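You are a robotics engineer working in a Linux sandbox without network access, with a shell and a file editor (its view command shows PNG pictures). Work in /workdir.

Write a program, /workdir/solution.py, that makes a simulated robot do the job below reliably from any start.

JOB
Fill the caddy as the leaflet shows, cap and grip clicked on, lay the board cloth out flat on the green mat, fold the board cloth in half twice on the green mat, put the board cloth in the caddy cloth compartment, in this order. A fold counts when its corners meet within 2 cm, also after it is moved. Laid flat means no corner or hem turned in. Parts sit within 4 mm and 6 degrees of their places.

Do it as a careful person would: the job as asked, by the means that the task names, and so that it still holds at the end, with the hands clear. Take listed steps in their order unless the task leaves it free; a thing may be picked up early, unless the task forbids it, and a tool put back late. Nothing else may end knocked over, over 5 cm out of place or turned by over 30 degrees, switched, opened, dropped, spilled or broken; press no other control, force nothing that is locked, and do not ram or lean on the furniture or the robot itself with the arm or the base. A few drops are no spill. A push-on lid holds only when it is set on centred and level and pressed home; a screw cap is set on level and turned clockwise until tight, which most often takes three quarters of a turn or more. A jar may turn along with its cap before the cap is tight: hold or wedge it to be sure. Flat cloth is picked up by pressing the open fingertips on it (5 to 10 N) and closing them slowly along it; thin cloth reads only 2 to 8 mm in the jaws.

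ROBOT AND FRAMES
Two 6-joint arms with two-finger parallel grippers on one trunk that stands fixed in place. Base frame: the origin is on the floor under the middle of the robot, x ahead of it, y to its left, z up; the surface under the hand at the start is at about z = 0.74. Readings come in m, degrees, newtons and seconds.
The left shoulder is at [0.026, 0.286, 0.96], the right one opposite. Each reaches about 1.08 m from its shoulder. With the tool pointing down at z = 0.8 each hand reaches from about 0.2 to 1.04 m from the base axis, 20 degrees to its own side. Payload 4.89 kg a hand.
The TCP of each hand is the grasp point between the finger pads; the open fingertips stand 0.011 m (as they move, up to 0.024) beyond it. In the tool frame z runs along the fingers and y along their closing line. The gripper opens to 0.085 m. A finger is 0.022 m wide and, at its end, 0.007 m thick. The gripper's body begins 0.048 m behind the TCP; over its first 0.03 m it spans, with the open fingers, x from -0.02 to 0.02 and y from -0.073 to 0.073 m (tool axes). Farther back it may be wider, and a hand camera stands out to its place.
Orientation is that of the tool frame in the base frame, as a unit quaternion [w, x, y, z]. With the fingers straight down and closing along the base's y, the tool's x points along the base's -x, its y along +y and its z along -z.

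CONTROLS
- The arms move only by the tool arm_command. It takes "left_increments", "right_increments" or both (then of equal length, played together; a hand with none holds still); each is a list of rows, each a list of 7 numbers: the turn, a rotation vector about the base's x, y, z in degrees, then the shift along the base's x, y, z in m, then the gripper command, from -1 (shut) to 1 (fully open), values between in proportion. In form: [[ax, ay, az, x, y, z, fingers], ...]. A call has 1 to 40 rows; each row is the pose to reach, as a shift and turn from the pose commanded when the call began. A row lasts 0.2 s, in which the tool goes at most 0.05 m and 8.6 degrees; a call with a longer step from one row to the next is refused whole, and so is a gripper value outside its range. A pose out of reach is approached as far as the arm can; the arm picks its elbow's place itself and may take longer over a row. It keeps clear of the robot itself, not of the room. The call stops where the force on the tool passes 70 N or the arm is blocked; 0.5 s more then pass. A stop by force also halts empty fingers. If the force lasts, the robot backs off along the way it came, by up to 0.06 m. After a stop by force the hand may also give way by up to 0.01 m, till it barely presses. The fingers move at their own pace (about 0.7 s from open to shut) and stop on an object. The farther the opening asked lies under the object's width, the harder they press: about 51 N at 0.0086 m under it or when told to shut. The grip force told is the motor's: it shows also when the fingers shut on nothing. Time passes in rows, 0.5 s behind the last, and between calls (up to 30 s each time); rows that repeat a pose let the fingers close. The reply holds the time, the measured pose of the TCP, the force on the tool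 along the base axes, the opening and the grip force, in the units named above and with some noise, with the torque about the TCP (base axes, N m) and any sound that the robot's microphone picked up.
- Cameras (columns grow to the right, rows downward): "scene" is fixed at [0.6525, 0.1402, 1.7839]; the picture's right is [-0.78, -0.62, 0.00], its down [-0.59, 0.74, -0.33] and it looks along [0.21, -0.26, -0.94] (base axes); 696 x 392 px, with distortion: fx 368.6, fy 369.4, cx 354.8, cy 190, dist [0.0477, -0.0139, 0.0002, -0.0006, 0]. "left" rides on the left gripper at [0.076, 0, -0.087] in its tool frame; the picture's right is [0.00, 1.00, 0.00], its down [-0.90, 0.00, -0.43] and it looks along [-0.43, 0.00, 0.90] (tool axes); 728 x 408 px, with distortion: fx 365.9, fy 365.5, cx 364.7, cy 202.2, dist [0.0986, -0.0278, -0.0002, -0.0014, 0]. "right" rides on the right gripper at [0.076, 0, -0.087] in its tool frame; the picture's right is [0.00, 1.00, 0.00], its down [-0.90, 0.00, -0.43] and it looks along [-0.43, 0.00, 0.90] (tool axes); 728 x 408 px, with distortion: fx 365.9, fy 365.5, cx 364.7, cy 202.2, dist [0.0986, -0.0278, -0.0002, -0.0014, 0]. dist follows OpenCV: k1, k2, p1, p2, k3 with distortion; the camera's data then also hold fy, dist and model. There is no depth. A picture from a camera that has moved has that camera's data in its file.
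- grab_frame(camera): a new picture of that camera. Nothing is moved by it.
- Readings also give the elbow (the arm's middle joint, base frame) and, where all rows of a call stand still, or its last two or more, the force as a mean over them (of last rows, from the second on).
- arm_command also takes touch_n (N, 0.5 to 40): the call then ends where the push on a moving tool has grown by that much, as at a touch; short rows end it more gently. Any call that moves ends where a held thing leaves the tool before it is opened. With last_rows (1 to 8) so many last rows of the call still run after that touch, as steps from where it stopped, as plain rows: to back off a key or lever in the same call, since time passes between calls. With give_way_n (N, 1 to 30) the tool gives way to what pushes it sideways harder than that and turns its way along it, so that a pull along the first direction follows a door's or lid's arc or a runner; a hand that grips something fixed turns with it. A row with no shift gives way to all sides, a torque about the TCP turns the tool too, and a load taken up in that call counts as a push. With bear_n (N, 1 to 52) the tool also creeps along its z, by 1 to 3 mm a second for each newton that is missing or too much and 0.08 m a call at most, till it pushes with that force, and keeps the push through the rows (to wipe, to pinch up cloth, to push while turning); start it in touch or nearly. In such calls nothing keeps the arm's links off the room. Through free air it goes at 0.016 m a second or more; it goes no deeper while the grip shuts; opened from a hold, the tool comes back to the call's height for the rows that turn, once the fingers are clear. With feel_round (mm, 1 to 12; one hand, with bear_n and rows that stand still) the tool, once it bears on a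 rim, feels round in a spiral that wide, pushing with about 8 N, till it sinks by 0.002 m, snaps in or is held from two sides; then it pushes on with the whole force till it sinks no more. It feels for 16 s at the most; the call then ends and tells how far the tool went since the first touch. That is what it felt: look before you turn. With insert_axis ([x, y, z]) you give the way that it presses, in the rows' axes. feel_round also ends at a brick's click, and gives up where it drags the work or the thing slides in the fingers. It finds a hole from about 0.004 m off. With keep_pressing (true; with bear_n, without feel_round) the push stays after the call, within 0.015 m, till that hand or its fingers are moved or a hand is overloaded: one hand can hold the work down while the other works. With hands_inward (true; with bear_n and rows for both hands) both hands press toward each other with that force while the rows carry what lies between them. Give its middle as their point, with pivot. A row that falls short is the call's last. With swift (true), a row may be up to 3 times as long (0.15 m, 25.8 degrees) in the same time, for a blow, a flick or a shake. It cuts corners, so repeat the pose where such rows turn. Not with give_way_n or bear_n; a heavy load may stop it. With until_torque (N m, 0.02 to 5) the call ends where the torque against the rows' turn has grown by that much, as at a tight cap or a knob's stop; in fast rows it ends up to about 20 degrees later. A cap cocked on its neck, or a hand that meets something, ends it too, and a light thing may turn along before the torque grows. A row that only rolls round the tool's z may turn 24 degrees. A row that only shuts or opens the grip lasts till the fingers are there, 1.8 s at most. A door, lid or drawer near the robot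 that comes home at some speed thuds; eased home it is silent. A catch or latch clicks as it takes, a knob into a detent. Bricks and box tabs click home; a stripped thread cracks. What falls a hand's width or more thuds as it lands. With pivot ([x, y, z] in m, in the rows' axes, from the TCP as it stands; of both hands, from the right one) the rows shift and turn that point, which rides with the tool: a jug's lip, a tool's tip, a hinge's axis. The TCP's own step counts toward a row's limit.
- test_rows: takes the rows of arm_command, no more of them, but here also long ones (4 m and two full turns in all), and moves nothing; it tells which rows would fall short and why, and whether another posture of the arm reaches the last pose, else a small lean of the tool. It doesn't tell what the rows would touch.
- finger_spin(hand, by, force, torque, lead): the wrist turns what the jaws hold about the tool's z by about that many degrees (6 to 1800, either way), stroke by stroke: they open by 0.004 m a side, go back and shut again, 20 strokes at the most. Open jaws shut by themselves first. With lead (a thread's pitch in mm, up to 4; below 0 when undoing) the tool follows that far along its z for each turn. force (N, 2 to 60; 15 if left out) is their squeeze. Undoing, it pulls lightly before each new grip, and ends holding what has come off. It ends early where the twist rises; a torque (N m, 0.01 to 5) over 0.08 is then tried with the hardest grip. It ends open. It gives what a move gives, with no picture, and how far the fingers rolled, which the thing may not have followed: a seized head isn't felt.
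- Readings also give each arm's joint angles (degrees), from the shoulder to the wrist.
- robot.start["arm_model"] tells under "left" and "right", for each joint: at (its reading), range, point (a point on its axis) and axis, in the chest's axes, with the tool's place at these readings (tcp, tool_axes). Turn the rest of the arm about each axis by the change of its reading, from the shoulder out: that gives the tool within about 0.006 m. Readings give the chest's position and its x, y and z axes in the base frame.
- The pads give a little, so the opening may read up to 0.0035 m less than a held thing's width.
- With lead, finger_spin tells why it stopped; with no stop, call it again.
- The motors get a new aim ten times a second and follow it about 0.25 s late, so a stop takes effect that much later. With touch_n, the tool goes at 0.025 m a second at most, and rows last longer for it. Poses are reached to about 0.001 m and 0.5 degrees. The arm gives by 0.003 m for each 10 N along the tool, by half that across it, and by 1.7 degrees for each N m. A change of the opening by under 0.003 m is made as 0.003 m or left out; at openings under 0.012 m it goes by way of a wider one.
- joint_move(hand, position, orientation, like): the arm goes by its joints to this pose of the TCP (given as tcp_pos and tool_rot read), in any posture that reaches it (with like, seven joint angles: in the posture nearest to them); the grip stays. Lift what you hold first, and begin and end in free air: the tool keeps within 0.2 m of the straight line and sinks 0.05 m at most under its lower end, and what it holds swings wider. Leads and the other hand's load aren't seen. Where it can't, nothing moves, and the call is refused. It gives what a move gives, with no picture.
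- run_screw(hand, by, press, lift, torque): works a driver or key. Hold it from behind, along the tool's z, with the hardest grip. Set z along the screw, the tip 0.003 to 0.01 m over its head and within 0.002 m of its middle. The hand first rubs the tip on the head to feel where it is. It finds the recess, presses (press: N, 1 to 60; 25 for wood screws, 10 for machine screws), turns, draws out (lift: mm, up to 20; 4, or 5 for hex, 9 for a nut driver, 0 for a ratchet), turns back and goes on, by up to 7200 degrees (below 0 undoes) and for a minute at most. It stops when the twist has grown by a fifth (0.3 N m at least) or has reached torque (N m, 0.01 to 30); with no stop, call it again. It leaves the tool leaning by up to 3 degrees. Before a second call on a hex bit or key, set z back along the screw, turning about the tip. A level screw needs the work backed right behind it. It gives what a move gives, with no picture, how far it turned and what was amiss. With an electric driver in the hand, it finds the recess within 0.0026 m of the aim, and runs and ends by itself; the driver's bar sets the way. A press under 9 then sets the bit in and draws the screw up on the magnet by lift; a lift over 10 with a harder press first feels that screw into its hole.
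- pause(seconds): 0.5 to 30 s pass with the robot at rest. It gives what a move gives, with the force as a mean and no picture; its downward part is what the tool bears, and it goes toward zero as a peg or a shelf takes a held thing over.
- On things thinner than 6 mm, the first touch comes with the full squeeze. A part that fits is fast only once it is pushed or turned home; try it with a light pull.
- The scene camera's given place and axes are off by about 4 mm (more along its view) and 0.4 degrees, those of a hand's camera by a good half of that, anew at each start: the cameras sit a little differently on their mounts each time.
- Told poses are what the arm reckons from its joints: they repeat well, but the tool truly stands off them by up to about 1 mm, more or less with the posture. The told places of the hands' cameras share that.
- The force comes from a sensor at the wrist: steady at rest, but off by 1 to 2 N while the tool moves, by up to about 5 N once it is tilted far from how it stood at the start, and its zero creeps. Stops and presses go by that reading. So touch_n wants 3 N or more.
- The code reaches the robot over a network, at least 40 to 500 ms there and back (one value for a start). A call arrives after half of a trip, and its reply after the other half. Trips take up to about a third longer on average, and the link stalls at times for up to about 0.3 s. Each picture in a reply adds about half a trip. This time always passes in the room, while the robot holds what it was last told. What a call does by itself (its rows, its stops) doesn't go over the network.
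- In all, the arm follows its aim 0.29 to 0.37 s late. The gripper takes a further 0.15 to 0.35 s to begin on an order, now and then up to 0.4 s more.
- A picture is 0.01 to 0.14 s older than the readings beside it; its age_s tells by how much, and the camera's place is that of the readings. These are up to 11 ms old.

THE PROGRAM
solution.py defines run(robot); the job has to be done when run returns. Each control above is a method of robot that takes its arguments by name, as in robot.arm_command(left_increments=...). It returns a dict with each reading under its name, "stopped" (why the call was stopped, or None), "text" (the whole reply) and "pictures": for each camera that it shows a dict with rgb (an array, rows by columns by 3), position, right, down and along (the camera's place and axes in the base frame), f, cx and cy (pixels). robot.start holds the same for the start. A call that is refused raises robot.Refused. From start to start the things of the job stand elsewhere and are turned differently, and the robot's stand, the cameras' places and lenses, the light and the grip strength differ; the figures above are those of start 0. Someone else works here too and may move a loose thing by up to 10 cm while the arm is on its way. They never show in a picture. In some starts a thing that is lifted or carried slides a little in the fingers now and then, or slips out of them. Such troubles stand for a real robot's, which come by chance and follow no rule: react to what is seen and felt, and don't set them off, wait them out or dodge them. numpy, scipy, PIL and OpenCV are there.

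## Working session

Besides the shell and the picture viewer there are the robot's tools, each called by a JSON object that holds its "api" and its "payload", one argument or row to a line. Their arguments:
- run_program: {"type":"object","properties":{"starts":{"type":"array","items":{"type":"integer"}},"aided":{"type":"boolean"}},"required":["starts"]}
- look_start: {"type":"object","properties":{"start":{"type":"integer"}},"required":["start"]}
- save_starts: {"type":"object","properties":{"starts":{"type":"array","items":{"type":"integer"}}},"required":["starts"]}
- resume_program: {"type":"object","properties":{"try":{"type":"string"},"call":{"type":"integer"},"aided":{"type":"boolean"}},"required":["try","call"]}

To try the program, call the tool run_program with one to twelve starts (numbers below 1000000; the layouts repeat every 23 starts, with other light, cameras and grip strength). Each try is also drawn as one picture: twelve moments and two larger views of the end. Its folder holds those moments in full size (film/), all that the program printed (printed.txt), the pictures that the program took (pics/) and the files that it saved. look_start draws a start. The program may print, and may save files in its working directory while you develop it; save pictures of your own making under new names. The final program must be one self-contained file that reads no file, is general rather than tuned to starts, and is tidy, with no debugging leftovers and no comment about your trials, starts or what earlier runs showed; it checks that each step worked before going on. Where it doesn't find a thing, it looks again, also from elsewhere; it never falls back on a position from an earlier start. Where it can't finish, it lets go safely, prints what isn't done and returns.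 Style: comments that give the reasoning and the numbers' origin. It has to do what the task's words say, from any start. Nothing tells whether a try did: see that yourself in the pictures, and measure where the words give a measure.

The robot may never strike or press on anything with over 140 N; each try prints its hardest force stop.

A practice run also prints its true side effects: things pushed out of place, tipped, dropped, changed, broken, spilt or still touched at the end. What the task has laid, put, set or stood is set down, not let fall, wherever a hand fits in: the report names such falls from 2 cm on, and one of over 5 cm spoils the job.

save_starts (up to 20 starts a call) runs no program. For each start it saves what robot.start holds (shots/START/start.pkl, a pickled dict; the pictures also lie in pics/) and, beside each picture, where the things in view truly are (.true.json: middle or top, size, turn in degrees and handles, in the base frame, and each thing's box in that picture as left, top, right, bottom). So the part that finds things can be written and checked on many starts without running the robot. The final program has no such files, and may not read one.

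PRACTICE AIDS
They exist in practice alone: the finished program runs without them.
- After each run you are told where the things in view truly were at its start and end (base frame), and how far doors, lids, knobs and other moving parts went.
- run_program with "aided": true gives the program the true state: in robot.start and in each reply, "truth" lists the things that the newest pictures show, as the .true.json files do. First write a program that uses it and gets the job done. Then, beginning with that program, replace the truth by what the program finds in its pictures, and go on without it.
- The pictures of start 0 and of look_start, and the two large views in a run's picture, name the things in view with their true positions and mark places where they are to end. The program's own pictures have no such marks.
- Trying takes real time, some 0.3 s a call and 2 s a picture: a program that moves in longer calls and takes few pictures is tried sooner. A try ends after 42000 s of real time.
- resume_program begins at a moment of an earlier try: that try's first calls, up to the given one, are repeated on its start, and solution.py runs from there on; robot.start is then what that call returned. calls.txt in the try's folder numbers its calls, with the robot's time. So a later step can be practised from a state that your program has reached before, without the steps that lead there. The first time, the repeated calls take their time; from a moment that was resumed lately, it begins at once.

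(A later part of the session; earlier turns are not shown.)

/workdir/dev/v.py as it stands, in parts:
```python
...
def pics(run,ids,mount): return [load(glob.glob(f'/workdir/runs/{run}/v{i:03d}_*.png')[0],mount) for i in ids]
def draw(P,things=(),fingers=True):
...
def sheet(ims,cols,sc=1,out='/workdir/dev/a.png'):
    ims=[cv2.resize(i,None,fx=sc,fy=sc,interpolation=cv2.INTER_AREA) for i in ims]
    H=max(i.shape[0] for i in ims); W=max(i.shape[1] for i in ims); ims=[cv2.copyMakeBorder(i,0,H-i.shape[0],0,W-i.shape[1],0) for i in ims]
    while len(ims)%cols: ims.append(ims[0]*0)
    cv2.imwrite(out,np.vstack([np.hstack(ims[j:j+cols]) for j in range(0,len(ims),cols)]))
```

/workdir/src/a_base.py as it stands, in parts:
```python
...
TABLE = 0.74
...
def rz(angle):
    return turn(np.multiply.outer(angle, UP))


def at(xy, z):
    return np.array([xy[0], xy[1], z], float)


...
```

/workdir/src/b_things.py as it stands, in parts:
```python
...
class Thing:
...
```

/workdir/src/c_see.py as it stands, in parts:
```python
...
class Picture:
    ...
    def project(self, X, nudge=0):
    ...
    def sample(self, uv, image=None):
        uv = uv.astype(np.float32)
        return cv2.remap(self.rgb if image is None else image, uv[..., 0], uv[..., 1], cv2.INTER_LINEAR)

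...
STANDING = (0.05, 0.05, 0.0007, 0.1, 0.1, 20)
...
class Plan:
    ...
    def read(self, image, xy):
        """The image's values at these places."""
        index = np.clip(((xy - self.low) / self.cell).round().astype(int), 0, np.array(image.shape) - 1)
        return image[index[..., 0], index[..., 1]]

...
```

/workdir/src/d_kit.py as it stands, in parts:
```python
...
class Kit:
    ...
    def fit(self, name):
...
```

```bash
cd /workdir/runs && cat 043_start0/log.txt | cut -c1-420
```

```text
  pic v001_scene 3.6000
  pic v002_right 9.6000
  pic v003_right 12.5000
  pic v004_right 15.6000
  pic v005_right 18.7000
  pic v006_right 27.4000
  pic v007_right 30.9000
  search caddy ['0.70/36.3', '0.70/36.3', '0.70/36.3', '0.17/17.6'] [ 0.7864 -0.145   0.7402] 1.0000
  pic v008_right 33.9000
  pic v009_right 38.8000
  pic v010_right 43.7000
  search grip ['0.97/3.7'] [ 0.8108 -0.4563  0.7396] 1.0000
  search blue pen ['0.97/2.1'] [ 0.9447 -0.3859  0.7449] 1.0000
  search red pen ['1.00/2.8'] [ 0.945  -0.5236  0.7448] 1.0000
  search green pen ['0.87/2.1'] [ 0.9448 -0.4317  0.7449] 1.0000
  search pad ['1.00/1.9', '0.23/3.4', '0.08/7.1', '0.00/3.5'] [ 1.0454 -0.4311  0.74  ] 1.0000
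  search bottle ['0.93/1.9', '0.19/0.7', '0.02/1.9'] [ 0.6551 -0.416   0.7401] 1.0000
  search black pen ['0.90/3.0', '0.45/1.1', '0.26/2.0', '0.17/2.2'] [ 0.9449 -0.4776  0.7448] 1.0000
  search cap ['1.00/1.0', '0.62/1.0', '0.62/1.0', '0.00/0.0'] [ 0.6984 -0.4793  0.7399] 1.0000
take pad [ 1.0455 -0.4311  0.7399] lean 28 roll -113 [-0.015   0.03    0.1501] 0.0120 False
  pic v011_right 55.9000
  check pad match 0.99 views 1.00 [ 0.3  0.  -0. ] -0.0
    audit pad err [ 0.8 -0.1  0.4] tilt 0 yaw -0.4 
  pic v012_right 58.7000
  check pad match 1.00 views 0.71 [-0.4  0.   0.3] 0.0
    audit pad err [ 0.4 -0.1  0.7] tilt 0 yaw -0.4 
  at [ 0.0003 -0.      0.0015] [ 0.9 -2.1  0.1]
  held 0.0500 41.0000 [ 0.68 -1.56  1.4 ] [0.0003 0.0002 0.002 ]
SLIPPED pad 65.1000 [ 1.0503 -0.4135  0.7735]
  pic v013_right 72.8000
  pic v014_right 77.1000
  pic v015_right 81.5000
  search pad ['0.99/3.0', '0.21/1.1', '0.20/2.1', '0.07/0.8'] [ 1.0465 -0.4313  0.74  ] 1.0000
    audit pad err [0.5 0.7 0.5] tilt 0 yaw -0.1 
   found pad [ 1.0465 -0.4313  0.74  ] 1.0000
take pad [ 1.0465 -0.4313  0.74  ] lean 34 roll -114 [-0.015  0.     0.15 ] 0.0146 False
  pic v016_right 91.2000
  check pad match 1.00 views 1.00 [-0.5  0.2  0.2] -0.0
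    audit pad err [-0.   0.8  0.7] tilt 0 yaw -0.1 
  pic v017_right 93.6000
  check pad match 1.00 views 0.64 [0.  0.  0.1] 0.0
    audit pad err [-0.   0.9  0.9] tilt 0 yaw -0.1 
  at [-0.0006 -0.0003 -0.0006] [ 1.7 -1.5  0.7]
  held 0.0496 49.0000 [ 1.88 -1.21  1.74] [ 0.0002  0.0002 -0.0003]
  set down pad [ 0.78   -0.6209  0.74  ] [ 0.0004 -0.0009  0.0003]
take pad [ 0.78   -0.6209  0.74  ] lean 0 roll -88 [0.   0.   0.15] 0.0888 True
  pic v018_right 116.3000
  check pad match 1.00 views 1.00 [ 0.9 -1.7  0.3] -3.3
    audit pad err [0.9 0.4 0.8] tilt 0 yaw -0.5 
  pic v019_right 118.9000
  check pad match 0.99 views 1.00 [-0.5 -0.2 -0. ] 0.0
    audit pad err [0.5 0.2 0.8] tilt 0 yaw -0.4 
  at [-0.0004 -0.0003 -0.0005] [ 0.2 -0.4 -0.5]
  held 0.0468 30.5000 [ 0.21 -0.51 -0.33] [-0.0004 -0.0003 -0.0003]
put pad [ 0.863  -0.1928  0.7999] roll -152 [0.     0.     0.1179]
  pic v020_right 132.3000
  load pad match 0.96 views 0.54 [ 0.1 -0.1  0.2]
    inhand pad err [-0.7  0.3  0.1] tilt 0 yaw 0.3 
  check caddy match 1.00 views 7.67 [-0.5 -0.4  0. ] 0.0
    audit caddy err [-0.5 -0.4 -0.9] tilt 1 yaw -0.4 
  pic v021_right 135.2000
  check caddy match 0.99 views 3.56 [ 0.4  0.4 -0.2] -0.1
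    audit caddy err [-0.1  0.  -1. ] tilt 1 yaw -0.5 
  touch pad [0.     0.0004 0.0008] [-0.4 -0.8  0.7]
  pic v022_right 144.2000
  check pad match 0.66 views 1.00 [1.2 1.3 1.3] 0.4
    audit pad err [0.4 0.5 0.6] tilt 1 yaw -0.2 
  check caddy match 1.00 views 8.91 [-0.3 -0.4  0.4] 0.1
    audit caddy err [-0.4 -0.4 -0.7] tilt 1 yaw -0.4 
take grip [ 0.8108 -0.4563  0.7396] lean 0 roll 3 [0.     0.     0.1504] 0.0447 True
  pic v023_right 151.6000
  check grip match 0.86 views 1.00 [ 2.   0.  -0.6] 0.3
    audit grip err [ 1.8 -0.3 -1.1] tilt 0 yaw 0.7 
  pic v024_right 154.4000
  check grip match 0.81 views 1.00 [ 1.7 -0.3 -0.3] -0.2
    audit grip err [ 3.5 -0.6 -1.4] tilt 0 yaw 0.5 BAD
  at [-0.     -0.0004  0.0007] [ 0.3 -0.2 -0.8]
  held 0.0468 30.9000 [ 0.51 -0.38 -0.27] [-0.0001 -0.0002  0.0006]
put grip [ 0.8644 -0.1916  0.8163] roll 28 [0.     0.     0.1024]
  pic v025_right 165.7000
  load grip match 0.77 views 0.43 [-2.3 -1.6  0.6]
    inhand grip err [ 3.4  2.8 -1.7] tilt 0 yaw 0.7 BAD
  check caddy match 1.00 views 8.00 [ 0.6  0.8 -0.2] -0.1
    audit caddy err [ 0.2  0.4 -0.8] tilt 1 yaw -0.5 
  pic v026_right 168.7000
  check caddy match 1.00 views 4.16 [-0.  -0.5 -0.3] 0.1
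    audit caddy err [ 0.2 -0.1 -1.1] tilt 1 yaw -0.4 
  touch grip [ 0.0009 -0.0004  0.0004] [-0.1 -0.6  1.4]
  press grip 20 [ 0.8665 -0.1915  0.8154] [-1.87 -1.   16.25] 0.0468 |  []
   ! 177.0000 heard: snap
  press grip 50 [ 0.8681 -0.1908  0.8058] [-3.99 -2.21 36.66] 0.0468 |  []
  CLICK grip False [ 0.0026  0.0007 -0.0157]
  pic v027_right 182.5000
  check grip match 1.00 views 1.00 [-1.4 -2.6 -0.2] -0.5
    audit grip err [ 0.7  0.2 -0.2] tilt 1 yaw 0.4 
  check caddy match 1.00 views 7.51 [0.1 0.4 0.4] -0.1
    audit caddy err [ 0.3  0.2 -0.7] tilt 1 yaw -0.5 
take bottle [ 0.6551 -0.416   0.7401] lean 0 roll -2 [0.     0.     0.1729] 0.0454 True
  pic v028_right 186.6000
  check bottle match 0.79 views 0.75 [ 0.4  0.3 -0. ] 2.4
    audit bottle err [0.5 0.3 0.1] tilt 0  
  pic v029_right 189.3000
  check bottle match 0.96 views 0.73 [ 0.4 -0.2 -0.2] -2.5
    audit bottle err [ 0.9  0.1 -0.2] tilt 0  
  at [0.0001 0.0009 0.0007] [-0.4 -0.3 -0.6]
  held 0.0388 26.1000 [-0.5  -0.48  0.51] [0.0001 0.0009 0.0008]
put bottle [ 0.7873 -0.2723  0.8224] roll -2 [0.     0.     0.1673]
  pic v030_right 200.3000
  load bottle match 0.83 views 0.38 [ 0.1 -0.1  0.3]
    inhand bottle err [0.4 0.9 0.7] tilt 0  
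  check caddy match 1.00 views 1.00 [ 1.5 -0.3 -0.1] -0.7
  pic v031_right 203.2000
  check caddy match 0.97 views 0.53 [-0.9 -0.5  0.2] 0.2
  touch bottle [ 0.0001 -0.0001 -0.0002] [-0.6  0.  -1. ]
  pic v032_right 213.8000
  check bottle match 0.95 views 0.63 [-1.3 -0.4 -0.1] 2.1
    audit bottle err [-0.9  0.1 -0.4] tilt 1  
  check caddy match 0.99 views 6.22 [-0.2 -0.1  0.1] 0.1
    audit caddy err [ 0.1  0.1 -0.6] tilt 1 yaw -0.3 
take cap [ 0.6984 -0.4793  0.7399] lean 0 roll -1 [0.     0.     0.1556] 0.1270 True
  pic v033_right 217.4000
  check cap match 1.00 views 1.00 [-0.1  0.2 -0.2] 3.2
    audit cap err [ 0.3  0.9 -0.3] tilt 0  
  pic v034_right 220.2000
  check cap match 0.99 views 1.00 [ 0.2 -0.2 -0.8] 6.4
    audit cap err [ 0.5  0.7 -1.1] tilt 0  
  at [ 0.0003  0.0004 -0.0003] [ 0.2 -0.2 -0.2]
  held 0.0244 29.8000 [ 0.36 -0.46 -0.06] [0.0003 0.0004 0.    ]
put cap [ 0.7862 -0.2729  0.8673] roll 1 [0.     0.     0.0589]
  pic v035_right 231.0000
  load cap match 0.82 views 0.21 [0.  0.  0.9]
    inhand cap err [ 0.6 -0.1 -1.1] tilt 0  
  check caddy match 0.75 views 1.17 [-1.  -0.6 -0. ] 0.5
  pic v036_right 233.3000
  check caddy match 1.00 views 0.50 [-0.1 -0.4 -0. ] 0.1
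  touch cap [ 0.0006 -0.      0.0004] [ 0.1 -0.3  0.4]
   ! 240.2000 heard: snap
  press cap 20 [ 0.7875 -0.2729  0.8664] [-0.87 -0.73 16.18] 0.0244 |  []
  press cap 50 [ 0.7894 -0.2728  0.8586] [-3.39 -1.21 38.28] 0.0240 |  []
  CLICK cap False [ 0.002   0.0002 -0.009 ]
   ! 246.3000 heard: pop
  pic v037_right 248.1000
  check cap match 0.81 views 0.59 [ 1.7 -0.9 -0.2] 4.1
    audit cap err [-0.2  0.2 -1.6] tilt 1  
  check caddy match 1.00 views 1.41 [ 0.9  0.6 -0. ] -0.6
take black pen [ 0.945  -0.4776  0.7446] lean 15 roll -53 [0.     0.     0.1502] 0.0130 True
  pic v038_right 253.2000
  check black pen match 1.00 views 1.00 [ 0.7 -0.1 -0. ] -6.5
    audit black pen err [ 0.7  0.3 -0.4] tilt 0  
  pic v039_right 255.7000
  check black pen match 0.98 views 1.00 [ 0.  -0.8 -0.2] 6.7
    audit black pen err [ 0.7 -0.6 -0.6] tilt 0  
  at [-0.0007  0.0006  0.0004] [-0.4 -1.4 -1.5]
  held 0.0156 26.8000 [-0.26 -1.13 -1.5 ] [-0.0005  0.0005  0.0005]
put black pen [ 0.9312 -0.2072  0.8677] roll -48 [0.     0.     0.1486]
  pic v040_right 267.8000
  load black pen match 1.00 views 0.44 [0.  0.  0.2]
    inhand black pen err [ 0.7 -0.1 -0.8] tilt 0  
  check caddy match 1.00 views 5.54 [ 0.3 -0.6  0.2] 0.0
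    audit caddy err [ 0.4 -0.5 -0.4] tilt 1 yaw -0.3 
  pic v041_right 270.8000
  check caddy match 0.98 views 5.05 [ 0.2  0.2 -0.5] -0.1
    audit caddy err [ 0.6 -0.3 -0.9] tilt 1 yaw -0.4 
  touch black pen [ 0.0002 -0.0001  0.0285] [ 0.4 -0.9 -1.1]
   ! 293.9000 the right tool went since the first touch: [-0.0022, -0.0013, -0.0005]
  felt black pen [-0.002  -0.0012 -0.0014] [ 0.53 -1.89  5.39] 0.0156
  pic v042_right 300.3000
  check black pen match 1.00 views 1.00 [-1.6 -1.4 -0. ] 0.3
    audit black pen err [ 0.6 -0.7 -0.3] tilt 1  
  check caddy match 1.00 views 4.26 [-0.7  1.   0.1] -0.6
    audit caddy err [ 1.  -0.3 -0.9] tilt 1 yaw 0.0 
take blue pen [ 0.9447 -0.3859  0.7448] lean 15 roll -46 [0.   0.   0.15] 0.0126 True
  pic v043_right 303.5000
  check blue pen match 1.00 views 1.00 [ 0.7 -0.  -0. ] 0.7
    audit blue pen err [ 0.4  0.1 -0.3] tilt 0  
  pic v044_right 306.0000
  check blue pen match 1.00 views 1.00 [ 0.4 -0.5 -0.2] 4.6
    audit blue pen err [ 0.8 -0.4 -0.4] tilt 0  
  at [-0.0002  0.     -0.0004] [-0.3 -2.  -1.8]
  held 0.0160 30.6000 [-0.15 -1.3  -1.68] [ 0.0003 -0.0005 -0.0003]
put blue pen [ 0.9013 -0.2299  0.8664] roll 21 [0.     0.     0.1491]
  pic v045_right 319.1000
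  load blue pen match 0.67 views 0.45 [ 0.1 -0.3 -0. ]
    inhand blue pen err [ 1.2  1.1 -0.4] tilt 1  
  check caddy match 1.00 views 3.19 [-0.3  0.4  0.2] 0.1
    audit caddy err [ 0.7  0.2 -0.7] tilt 1 yaw 0.1 
  pic v046_right 322.0000
  check caddy match 1.00 views 4.76 [-0.1  0.   0.3] 0.0
    audit caddy err [ 0.6  0.2 -0.4] tilt 1 yaw 0.1 
  touch blue pen [ 0.0001 -0.0002 -0.0007] [ 1.3 -1.3  0. ]
  pic v047_right 332.3000
  check blue pen match 0.91 views 1.00 [ 0.2 -1.4 -0. ] 0.7
    audit blue pen err [0.  0.5 0.3] tilt 1  
  check caddy match 1.00 views 2.31 [-0.   0.2  0. ] -0.0
take red pen [ 0.9451 -0.5237  0.7446] lean 15 roll 1 [0.     0.     0.1502] 0.0140 True
  pic v048_right 336.4000
  check red pen match 1.00 views 1.00 [ 0.3 -0.  -0. ] 0.4
    audit red pen err [ 0.4  0.3 -0.4] tilt 0  
  pic v049_right 339.3000
  check red pen match 1.00 views 1.00 [ 1.1 -0.4 -0.2] -4.4
    audit red pen err [ 1.5 -0.  -0.6] tilt 0  
  at [-0.0008 -0.0003 -0.0002] [ 1.1 -2.3 -1.1]
  held 0.0156 31.2000 [ 0.88 -1.85 -0.07] [-0.0007 -0.0002  0.0001]
put red pen [ 0.8702 -0.2499  0.8672] roll 16 [0.     0.     0.1487]
  pic v050_right 350.3000
  load red pen match 1.00 views 0.44 [-0.2  0.4 -0.3]
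    inhand red pen err [ 1.7  1.2 -0.8] tilt 0  
  check caddy match 1.00 views 4.50 [-0.3 -0.2  0.1] 0.1
    audit caddy err [ 0.3 -0.  -0.3] tilt 1 yaw 0.2 
  pic v051_right 353.2000
  check caddy match 1.00 views 5.79 [0.1 0.2 0.2] -0.1
    audit caddy err [ 0.4  0.2 -0.1] tilt 1 yaw 0.2 
  touch red pen [ 0.0006  0.0001 -0.0013] [ 0.1 -1.5  0.2]
  pic v052_right 363.7000
  check red pen match 1.00 views 1.00 [-1.3 -0.9 -0. ] -1.9
    audit red pen err [-0.4  0.9  0.4] tilt 0  
  check caddy match 1.00 views 3.50 [-0.   0.1  0.1] -0.1
    audit caddy err [ 0.3  0.2 -0. ] tilt 1 yaw 0.1 
take green pen [ 0.9449 -0.4317  0.7449] lean 15 roll -1 [0.     0.     0.1499] 0.0140 True
  pic v053_right 367.7000
  check green pen match 1.00 views 1.00 [ 0.8  0.1 -0. ] 3.7
    audit green pen err [ 0.7  0.5 -0.2] tilt 0  
  pic v054_right 370.2000
  check green pen match 1.00 views 1.00 [ 0.1 -0.2 -0.1] 1.2
    audit green pen err [ 0.8  0.2 -0.3] tilt 0  
  at [0.0005 0.0008 0.0001] [-0.6 -1.7 -1.2]
  held 0.0156 26.5000 [-0.72 -1.87 -1.12] [ 0.0005  0.0006 -0.    ]
put green pen [ 0.8412 -0.27    0.8673] roll 29 [0.     0.     0.1485]
  pic v055_right 382.4000
  load green pen match 1.00 views 0.45 [0.  0.  0.7]
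    inhand green pen err [ 0.2  0.9 -0.2] tilt 0  
  check caddy match 1.00 views 4.58 [0.3 0.1 0. ] -0.1
    audit caddy err [0.6 0.4 0. ] tilt 1 yaw 0.0 
  pic v056_right 385.3000
  check caddy match 1.00 views 4.69 [-0.2 -0.3  0.1] 0.1
    audit caddy err [0.4 0.1 0.2] tilt 1 yaw 0.1 
  touch green pen [ 0.0001  0.0001 -0.0013] [ 0.5 -1.5  0.1]
  pic v057_right 395.6000
  check green pen match 0.92 views 1.00 [-0.8 -1.  -0. ] 0.1
    audit green pen err [-0.8  0.5  0.5] tilt 1  
  check caddy match 1.00 views 4.00 [-0.3 -0.  -0.1] 0.0
    audit caddy err [0.2 0.1 0.1] tilt 1 yaw 0.1 
wall 0.0040 [ 0.1  -1.01 -0.36] [-0.0006 -0.0002 -0.    ]
slid [-0.5 -1.8 -1.6] [ 0.2  -0.24 -0.11]
  pic v058_right 420.1000
  check caddy match 0.91 views 2.09 [-0.3 -0.3 -0.1] 0.1
```

```bash
cd /workdir/runs && sed -n '20,200p' 043_start22/log.txt | cut -c1-300; echo ------; grep -v '^  pic' 043_start5/log.txt | cut -c1-300
```

```text
wall 0.0040 [-0.24 -0.63  0.39] [ 0.0001  0.0001 -0.0001]
slid [2. 0. 0.] [0.19 0.08 0.12]
  pic v011_right 57.3000
  check caddy match 1.00 views 9.00 [1.6 0.3 0.5] -0.0
    audit caddy err [0.2 0.  0.3] tilt 1 yaw -0.1 
take pad [ 0.6454 -0.3186  0.741 ] lean 0 roll -25 [0.    0.    0.149] 0.0246 True
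  pic v012_right 61.0000
  check pad match 1.00 views 1.00 [-0.2 -0.4  0.1] 0.0
    audit pad err [ 0.2 -0.   1.6] tilt 0 yaw 0.3 
  pic v013_right 62.9000
  check pad match 1.00 views 1.00 [ 0.5 -0.3 -0.1] -0.1
    audit pad err [ 0.7 -0.3  1.5] tilt 0 yaw 0.2 
  at [ 0.0002 -0.0007 -0.0004] [ 0.3  0.1 -0.3]
  held 0.0473 35.1000 [0.31 0.   0.08] [ 0.0002 -0.0007 -0.0005]
put pad [ 0.8154 -0.0398  0.8017] roll -88 [0.     0.     0.1159]
   ! 73.0000 heard: thud
   ! 73.0000 stopped in row 6 (right hand): the held thing left the tool; the commanded pose is now the measured one
SLIPPED pad 73.0000 [ 0.7045 -0.2011  0.9171]
  pic v014_right 78.1000
  pic v015_right 81.9000
  pic v016_right 85.7000
  search pad ['0.99/1.3', '0.22/3.0', '0.09/1.3'] [ 0.8132 -0.0439  0.7741] 1.0000
    audit pad err [122.2 217.1  16.6] tilt 19 yaw -7.6 BAD
   found pad [ 0.8132 -0.0439  0.7741] 1.0000
take pad [ 0.8132 -0.0439  0.7741] lean 12 roll -84 [0.     0.     0.1159] 0.0081 True
  pic v017_right 92.2000
  check pad match 0.39 views 1.00 [1.6 5.7 0.1] 0.4
    audit pad err [122.2 217.1  16.6] tilt 19 yaw -7.6 BAD
MOVED pad False
  pic v018_right 95.4000
  pic v019_right 99.0000
  pic v020_right 102.8000
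  search pad ['0.11/2.6', '0.10/1.8', '0.00/0.2', '0.00/2.0'] [ 0.8846 -0.1356  0.74  ] 1.0000
  pic v021_right 107.8000
  pic v022_right 110.2000
  pic v023_right 112.5000
  pic v024_right 115.1000
  pic v025_right 122.9000
  pic v026_right 125.9000
  search pad ['0.25/2.6', '0.10/3.3', '0.00/1.9'] [ 1.1433 -0.2069  0.74  ] 1.0000
------
  search caddy ['0.76/23.4', '0.76/23.4', '0.76/23.4', '0.04/26.6'] [ 0.8503 -0.2175  0.7424] 1.0000
  search grip ['0.92/1.9'] [ 0.8662 -0.6602  0.7405] 1.0000
  search blue pen ['1.00/2.0'] [ 0.9453 -0.4361  0.7451] 1.0000
  search red pen ['1.00/2.6'] [ 0.9455 -0.5742  0.7451] 1.0000
  search green pen ['0.91/2.3'] [ 0.9452 -0.4821  0.745 ] 1.0000
  search pad ['0.95/3.8', '0.16/2.6', '0.00/5.9'] [ 0.8144 -0.4682  0.7418] 1.0000
  search bottle ['0.89/1.5', '0.18/1.2', '0.12/1.6'] [ 0.6516 -0.5196  0.7403] 1.0000
  search black pen ['0.87/3.0', '0.31/2.0', '0.27/2.0', '0.24/2.0'] [ 0.9454 -0.5279  0.7453] 1.0000
  search cap ['1.00/1.4', '0.47/1.3', '0.46/1.4', '0.27/1.8'] [ 0.998  -0.5389  0.74  ] 1.0000
take pad [ 0.8144 -0.4681  0.7419] lean 0 roll 15 [0.     0.     0.1481] 0.0533 True
  check pad match 1.00 views 1.00 [-1.   0.2 -0.1] 0.1
    audit pad err [-0.6  0.   2.3] tilt 0 yaw 0.4 
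  check pad match 0.99 views 1.00 [ 0.5  0.2 -0.5] -0.1
    audit pad err [-0.1  0.3  1.8] tilt 0 yaw 0.3 
  at [-0.0004  0.0007  0.    ] [-0.1  0.1  0.2]
  held 0.0472 36.1000 [-0.1   0.08  1.65] [-0.0004  0.0008  0.0002]
put pad [ 0.7804 -0.2688  0.8013] roll 102 [0.     0.     0.1171]
  load pad match 0.79 views 0.55 [ 0.1 -0.6 -0.1]
    inhand pad err [-0.3  0.6  0.8] tilt 0 yaw 0.1 
  check caddy match 1.00 views 7.67 [ 0.3 -0.1  0.1] 0.0
    audit caddy err [ 0.2 -0.4  1. ] tilt 1 yaw 0.3 
  check caddy match 0.99 views 3.87 [-0.3 -0.5 -0.6] -0.1
    audit caddy err [-0.1 -1.   0.4] tilt 1 yaw 0.2 
  touch pad [-0.0003  0.0003  0.0014] [-0.1 -0.2  1.4]
  check pad match 0.54 views 1.00 [ 0.2 -2.   1.3] -0.6
    audit pad err [0.4 0.  0.7] tilt 1 yaw 0.2 
NOT IN PLACE pad
  search pad ['0.66/3.0', '0.01/2.2'] [ 0.7794 -0.2689  0.7738] 1.0000
    audit pad err [-0.6  0.1  2.3] tilt 1 yaw 0.2 
   found pad [ 0.7794 -0.2689  0.7738] 1.0000
take grip [ 0.8662 -0.6602  0.7408] lean 0 roll -42 [0.     0.     0.1492] 0.0428 True
  check grip match 0.99 views 1.00 [-0.4  0.4 -0.5] -0.0
    audit grip err [-0.2  0.1  0.2] tilt 0 yaw 0.2 
  check grip match 1.00 views 1.00 [0.3 0.5 0.1] -0.0
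    audit grip err [0.1 0.6 0.3] tilt 0 yaw 0.2 
  at [0.0002 0.0001 0.0001] [-0.5  0.3  0.6]
  held 0.0468 35.8000 [-0.01  0.12  0.47] [ 0.     -0.      0.0002]
put grip [ 0.7794 -0.2689  0.8166] roll -78 [0.     0.     0.1017]
  load grip match 1.00 views 0.41 [ 0.  -0.   0.1]
    inhand grip err [-0.4 -0.1  0.2] tilt 0 yaw 0.2 
  check caddy match 0.99 views 8.00 [-0.1  0.7  0.3] -0.0
    audit caddy err [-0.2 -0.3  0.7] tilt 1 yaw 0.1 
  check caddy match 1.00 views 3.94 [-0.   0.5 -0.1] 0.1
    audit caddy err [-0.2  0.2  0.6] tilt 1 yaw 0.2 
  touch grip [0.     0.0004 0.0002] [-0.2  0.   1.7]
  press grip 20 [ 0.7805 -0.2672  0.8163] [-3.19 -0.77 16.19] 0.0468 |  []
   ! 101.6000 heard: snap
  press grip 50 [ 0.7808 -0.2677  0.8061] [-6.11 -1.15 35.4 ] 0.0468 |  []
  CLICK grip False [ 0.0014  0.0001 -0.0107]
  check grip match 1.00 views 1.00 [ 0.3  0.3 -1. ] -0.5
    audit grip err [-0.5  0.6  0.5] tilt 1 yaw -0.2 
  check caddy match 0.99 views 7.73 [ 0.1 -0.3  0.3] -0.1
    audit caddy err [-0.1 -0.1  0.9] tilt 1 yaw 0.2 
take bottle [ 0.6518 -0.5195  0.7405] lean 0 roll -0 [0.     0.     0.1725] 0.1466 True
  check bottle match 0.55 views 0.77 [ 0.8  0.2 -0. ] 0.1
    audit bottle err [-0.2 -0.5  0.5] tilt 0  
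MOVED bottle False
  search bottle ['1.00/2.2'] [ 0.6524 -0.5194  0.7399] 1.0000
    audit bottle err [ 0.4 -0.4 -0.1] tilt 0  
take bottle [ 0.6524 -0.5194  0.7399] lean 0 roll 0 [0.     0.     0.1731] 0.1462 True
  check bottle match 0.53 views 0.78 [0.2 0.1 0. ] 0.8
    audit bottle err [ 0.4 -0.4 -0.1] tilt 0  
MOVED bottle False
  search bottle ['1.00/2.3'] [ 0.6522 -0.5194  0.7399] 1.0000
    audit bottle err [ 0.2 -0.4 -0.1] tilt 0  
take bottle [ 0.6522 -0.5194  0.7399] lean 0 roll -1 [0.     0.     0.1731] 0.1463 True
  check bottle match 0.52 views 0.77 [0.3 0.1 0. ] -2.4
    audit bottle err [ 0.2 -0.4 -0.1] tilt 0  
MOVED bottle False
  search bottle ['1.00/2.3'] [ 0.6522 -0.5194  0.7399] 1.0000
    audit bottle err [ 0.2 -0.4 -0.1] tilt 0  
take bottle [ 0.6522 -0.5194  0.7399] lean 0 roll -2 [0.     0.     0.1731] 0.1463 True
  check bottle match 0.49 views 0.77 [ 0.3 -0.1 -0. ] -1.2
    audit bottle err [ 0.2 -0.4 -0.1] tilt 0  
MOVED bottle False
  search bottle ['1.00/2.2'] [ 0.6523 -0.5195  0.74  ] 1.0000
    audit bottle err [ 0.3 -0.5 -0. ] tilt 0  
take bottle [ 0.6523 -0.5195  0.74  ] lean 0 roll 2 [0.    0.    0.173] 0.1460 True
  check bottle match 0.53 views 0.77 [ 0.5  0.3 -0. ] -0.7
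    audit bottle err [ 0.3 -0.5 -0. ] tilt 0  
MOVED bottle False
  search bottle ['1.00/2.2'] [ 0.6523 -0.5194  0.74  ] 1.0000
    audit bottle err [ 0.3 -0.4 -0. ] tilt 0  
```

```bash
cd /workdir && cat dev/v.py dev/tile.py; sed -n '95,125p' runs/043_start0/calls.txt | cut -c1-200; python3 dev/tile.py dev/a.png 2 1 runs/043_start22/v014_right.png runs/043_start22/v015_right.png runs/043_start22/v016_right.png runs/043_start22/v017_right.png runs/043_start5/v025_right.png runs/043_start5/v020_right.png; grep -n 'pic\|check bottle' runs/043_start5/log.txt | sed -n '15,32p'
```

```text
import glob,sys,os,pickle,time
for f in ('a_base','b_things','c_see','c_eyes'): exec(open(f'/workdir/src/{f}.py').read())
def dbg(*a,loud=False): print(*a)
def load(f,mount):
    d=pickle.load(open(f[:-4]+'.pkl','rb')); d['rgb']=cv2.imread(f[:-4]+'.png')[:,:,::-1]; st=d['state']; h=d['camera']
    hand=None if h=='scene' else (np.array(st[h+'_tcp_pos']),Rotation.from_quat(np.roll(st[h+'_tool_rot'],-1)).as_matrix(),st[h+'_finger_gap'])
    P=Picture(d,mount,hand); P.name=os.path.basename(f)[:-4]; return P
def pics(run,ids,mount): return [load(glob.glob(f'/workdir/runs/{run}/v{i:03d}_*.png')[0],mount) for i in ids]
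def draw(P,things=(),fingers=True):
    im=np.clip(P.rgb[:,:,::-1]*190,0,255).astype(np.uint8).copy()
    if fingers: cv2.drawContours(im,cv2.findContours(1-P.free,cv2.RETR_LIST,cv2.CHAIN_APPROX_NONE)[0],-1,(255,0,255),1)
    for t in things:
        for pts,c in t.pieces():
            o=P.outline(t,pts,c,2.5,P.free)
            if o is None: continue
            for q,d in zip(P.project(t.place(o[0])),o[2]): cv2.circle(im,tuple(q.round().astype(int).tolist()),1,(0,255,0) if abs(d)<1.2 else (0,0,255),-1)
    cv2.putText(im,P.name,(3,14),0,0.5,(0,0,255),1); return im
def sheet(ims,cols,sc=1,out='/workdir/dev/a.png'):
    ims=[cv2.resize(i,None,fx=sc,fy=sc,interpolation=cv2.INTER_AREA) for i in ims]
    H=max(i.shape[0] for i in ims); W=max(i.shape[1] for i in ims); ims=[cv2.copyMakeBorder(i,0,H-i.shape[0],0,W-i.shape[1],0) for i in ims]
    while len(ims)%cols: ims.append(ims[0]*0)
    cv2.imwrite(out,np.vstack([np.hstack(ims[j:j+cols]) for j in range(0,len(ims),cols)]))
import sys, cv2, numpy as np, os
# tile.py out cols scale files...
out,cols,sc=sys.argv[1],int(sys.argv[2]),float(sys.argv[3])
ims=[]
for f in sys.argv[4:]:
    im=cv2.imread(f)
    if sc!=1: im=cv2.resize(im,None,fx=sc,fy=sc,interpolation=cv2.INTER_AREA if sc<1 else cv2.INTER_CUBIC)
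    cv2.putText(im,os.path.basename(f)[:-4],(3,14),0,0.5,(0,0,255),1); ims.append(im)
H=max(i.shape[0] for i in ims); W=max(i.shape[1] for i in ims)
ims=[cv2.copyMakeBorder(i,0,H-i.shape[0],0,W-i.shape[1],0) for i in ims]
while len(ims)%cols: ims.append(np.zeros_like(ims[0]))
cv2.imwrite(out,np.vstack([np.hstack(ims[j:j+cols]) for j in range(0,len(ims),cols)]))
95 193.2 s arm_command
96 195.4 s arm_command
97 197.9 s arm_command
98 200.3 s arm_command
99 200.7 s grab_frame
100 203.2 s arm_command
101 203.7 s grab_frame
102 205.2 s arm_command
103 208.1 s arm_command
104 209.3 s arm_command
105 211.1 s arm_command
106 213.8 s arm_command
107 214.2 s grab_frame
108 217.4 s arm_command
109 217.9 s grab_frame
110 220.2 s arm_command
111 220.6 s grab_frame
112 222.1 s arm_command
113 223.9 s arm_command
114 226.4 s arm_command
115 228.8 s arm_command
116 231.0 s arm_command
117 231.4 s grab_frame
118 233.3 s arm_command
119 233.8 s grab_frame
120 235.3 s arm_command
121 238.0 s arm_command
122 240.2 s arm_command
123 242.4 s arm_command
124 243.6 s arm_command
125 246.3 s arm_command
39:  pic v015_right 66.4000
43:  pic v016_right 69.7000
44:  pic v017_right 73.2000
45:  pic v018_right 76.7000
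50:  pic v019_right 80.3000
53:  pic v020_right 82.2000
59:  pic v021_right 92.7000
64:  pic v022_right 94.9000
72:  pic v023_right 106.2000
78:  pic v024_right 110.7000
79:  check bottle match 0.55 views 0.77 [ 0.8  0.2 -0. ] 0.1
82:  pic v025_right 114.5000
83:  pic v026_right 118.0000
84:  pic v027_right 121.8000
88:  pic v028_right 126.1000
89:  check bottle match 0.53 views 0.78 [0.2 0.1 0. ] 0.8
92:  pic v029_right 130.0000
93:  pic v030_right 133.5000
```

View /workdir/dev/a.png

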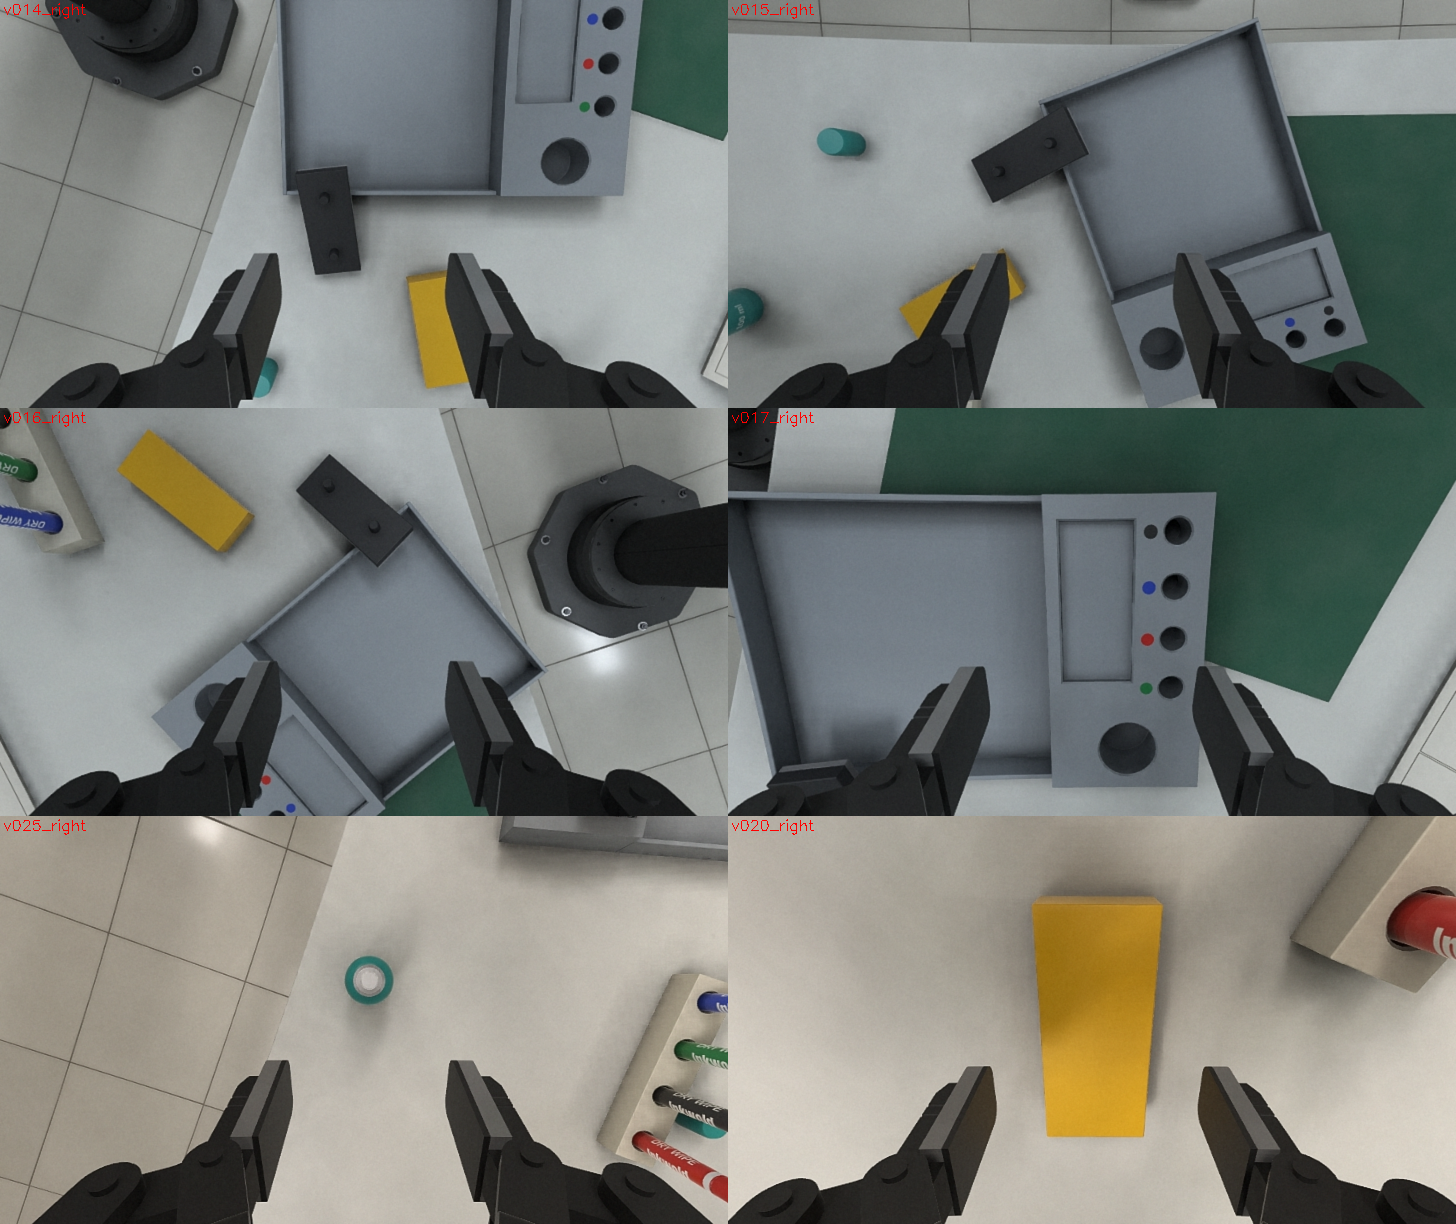

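```bash
cd /workdir && cat > dev/w1.py <<'E'
exec(open('/workdir/dev/v.py').read())
def tr(P,key):
    return [t for t in P.data['truth'] if t['name'].endswith(key)][0]
ims=[]
P=pics('043_start5',[24],np.zeros(6))[0]; t=tr(P,'bottle'); th=fit(Thing('bottle',at(t['centre'],TABLE)),[P],STANDING); print(th.match,th.views); ims.append(draw(P,[th]))
for i in (23,24):
    P=pics('043_start0',[i],np.zeros(6))[0]; t=tr(P,'grip'); th=fit(Thing('grip',at(t['centre'],TABLE),rz(t['yaw'])),[P],STANDING); print(th.match,th.views,th.p-t['centre']); ims.append(draw(P,[th]))
P=pics('043_start5',[14],np.zeros(6))[0]
import re
for P in pics('043_start22',[14,15,16,17],np.zeros(6)):
    for nm,X in (('recess',[0.8132,-0.0439,0.772]),('pad',[0.691,-0.261,0.775])):
        print(P.name,nm,P.sample(P.project([[X]]))[0,0])
P=pics('043_start5',[15],np.zeros(6))[0]; t=tr(P,'pad'); th=fit(Thing('pad',at(t['centre'],t['centre'][2]-0.0115),rz(t['yaw']),sunk=0.007),[P],STANDING); print(th.match,th.views,th.p-t['centre']); ims.append(draw(P,[th]))
sheet(ims,2)
E
python3 dev/w1.py
```

```text
0.4883720930232558 0.7543859649122807
0.8581081081081081 1.0 [ 0.0028  0.0022 -0.0117]
1.0 1.0 [ 0.0016  0.0025 -0.0123]
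v014_right recess [0.6827 0.7143 0.759 ]
v014_right pad [0.2507 0.2588 0.2715]
v015_right recess [0.6604 0.6885 0.7275]
v015_right pad [0.272  0.2681 0.2884]
v016_right recess [0.729  0.761  0.8195]
v016_right pad [0.2868 0.2942 0.3108]
v017_right recess [0.7342 0.7704 0.8142]
v017_right pad [0. 0. 0.]
0.4233128834355828 1.0 [-0.0004 -0.004  -0.011 ]
```

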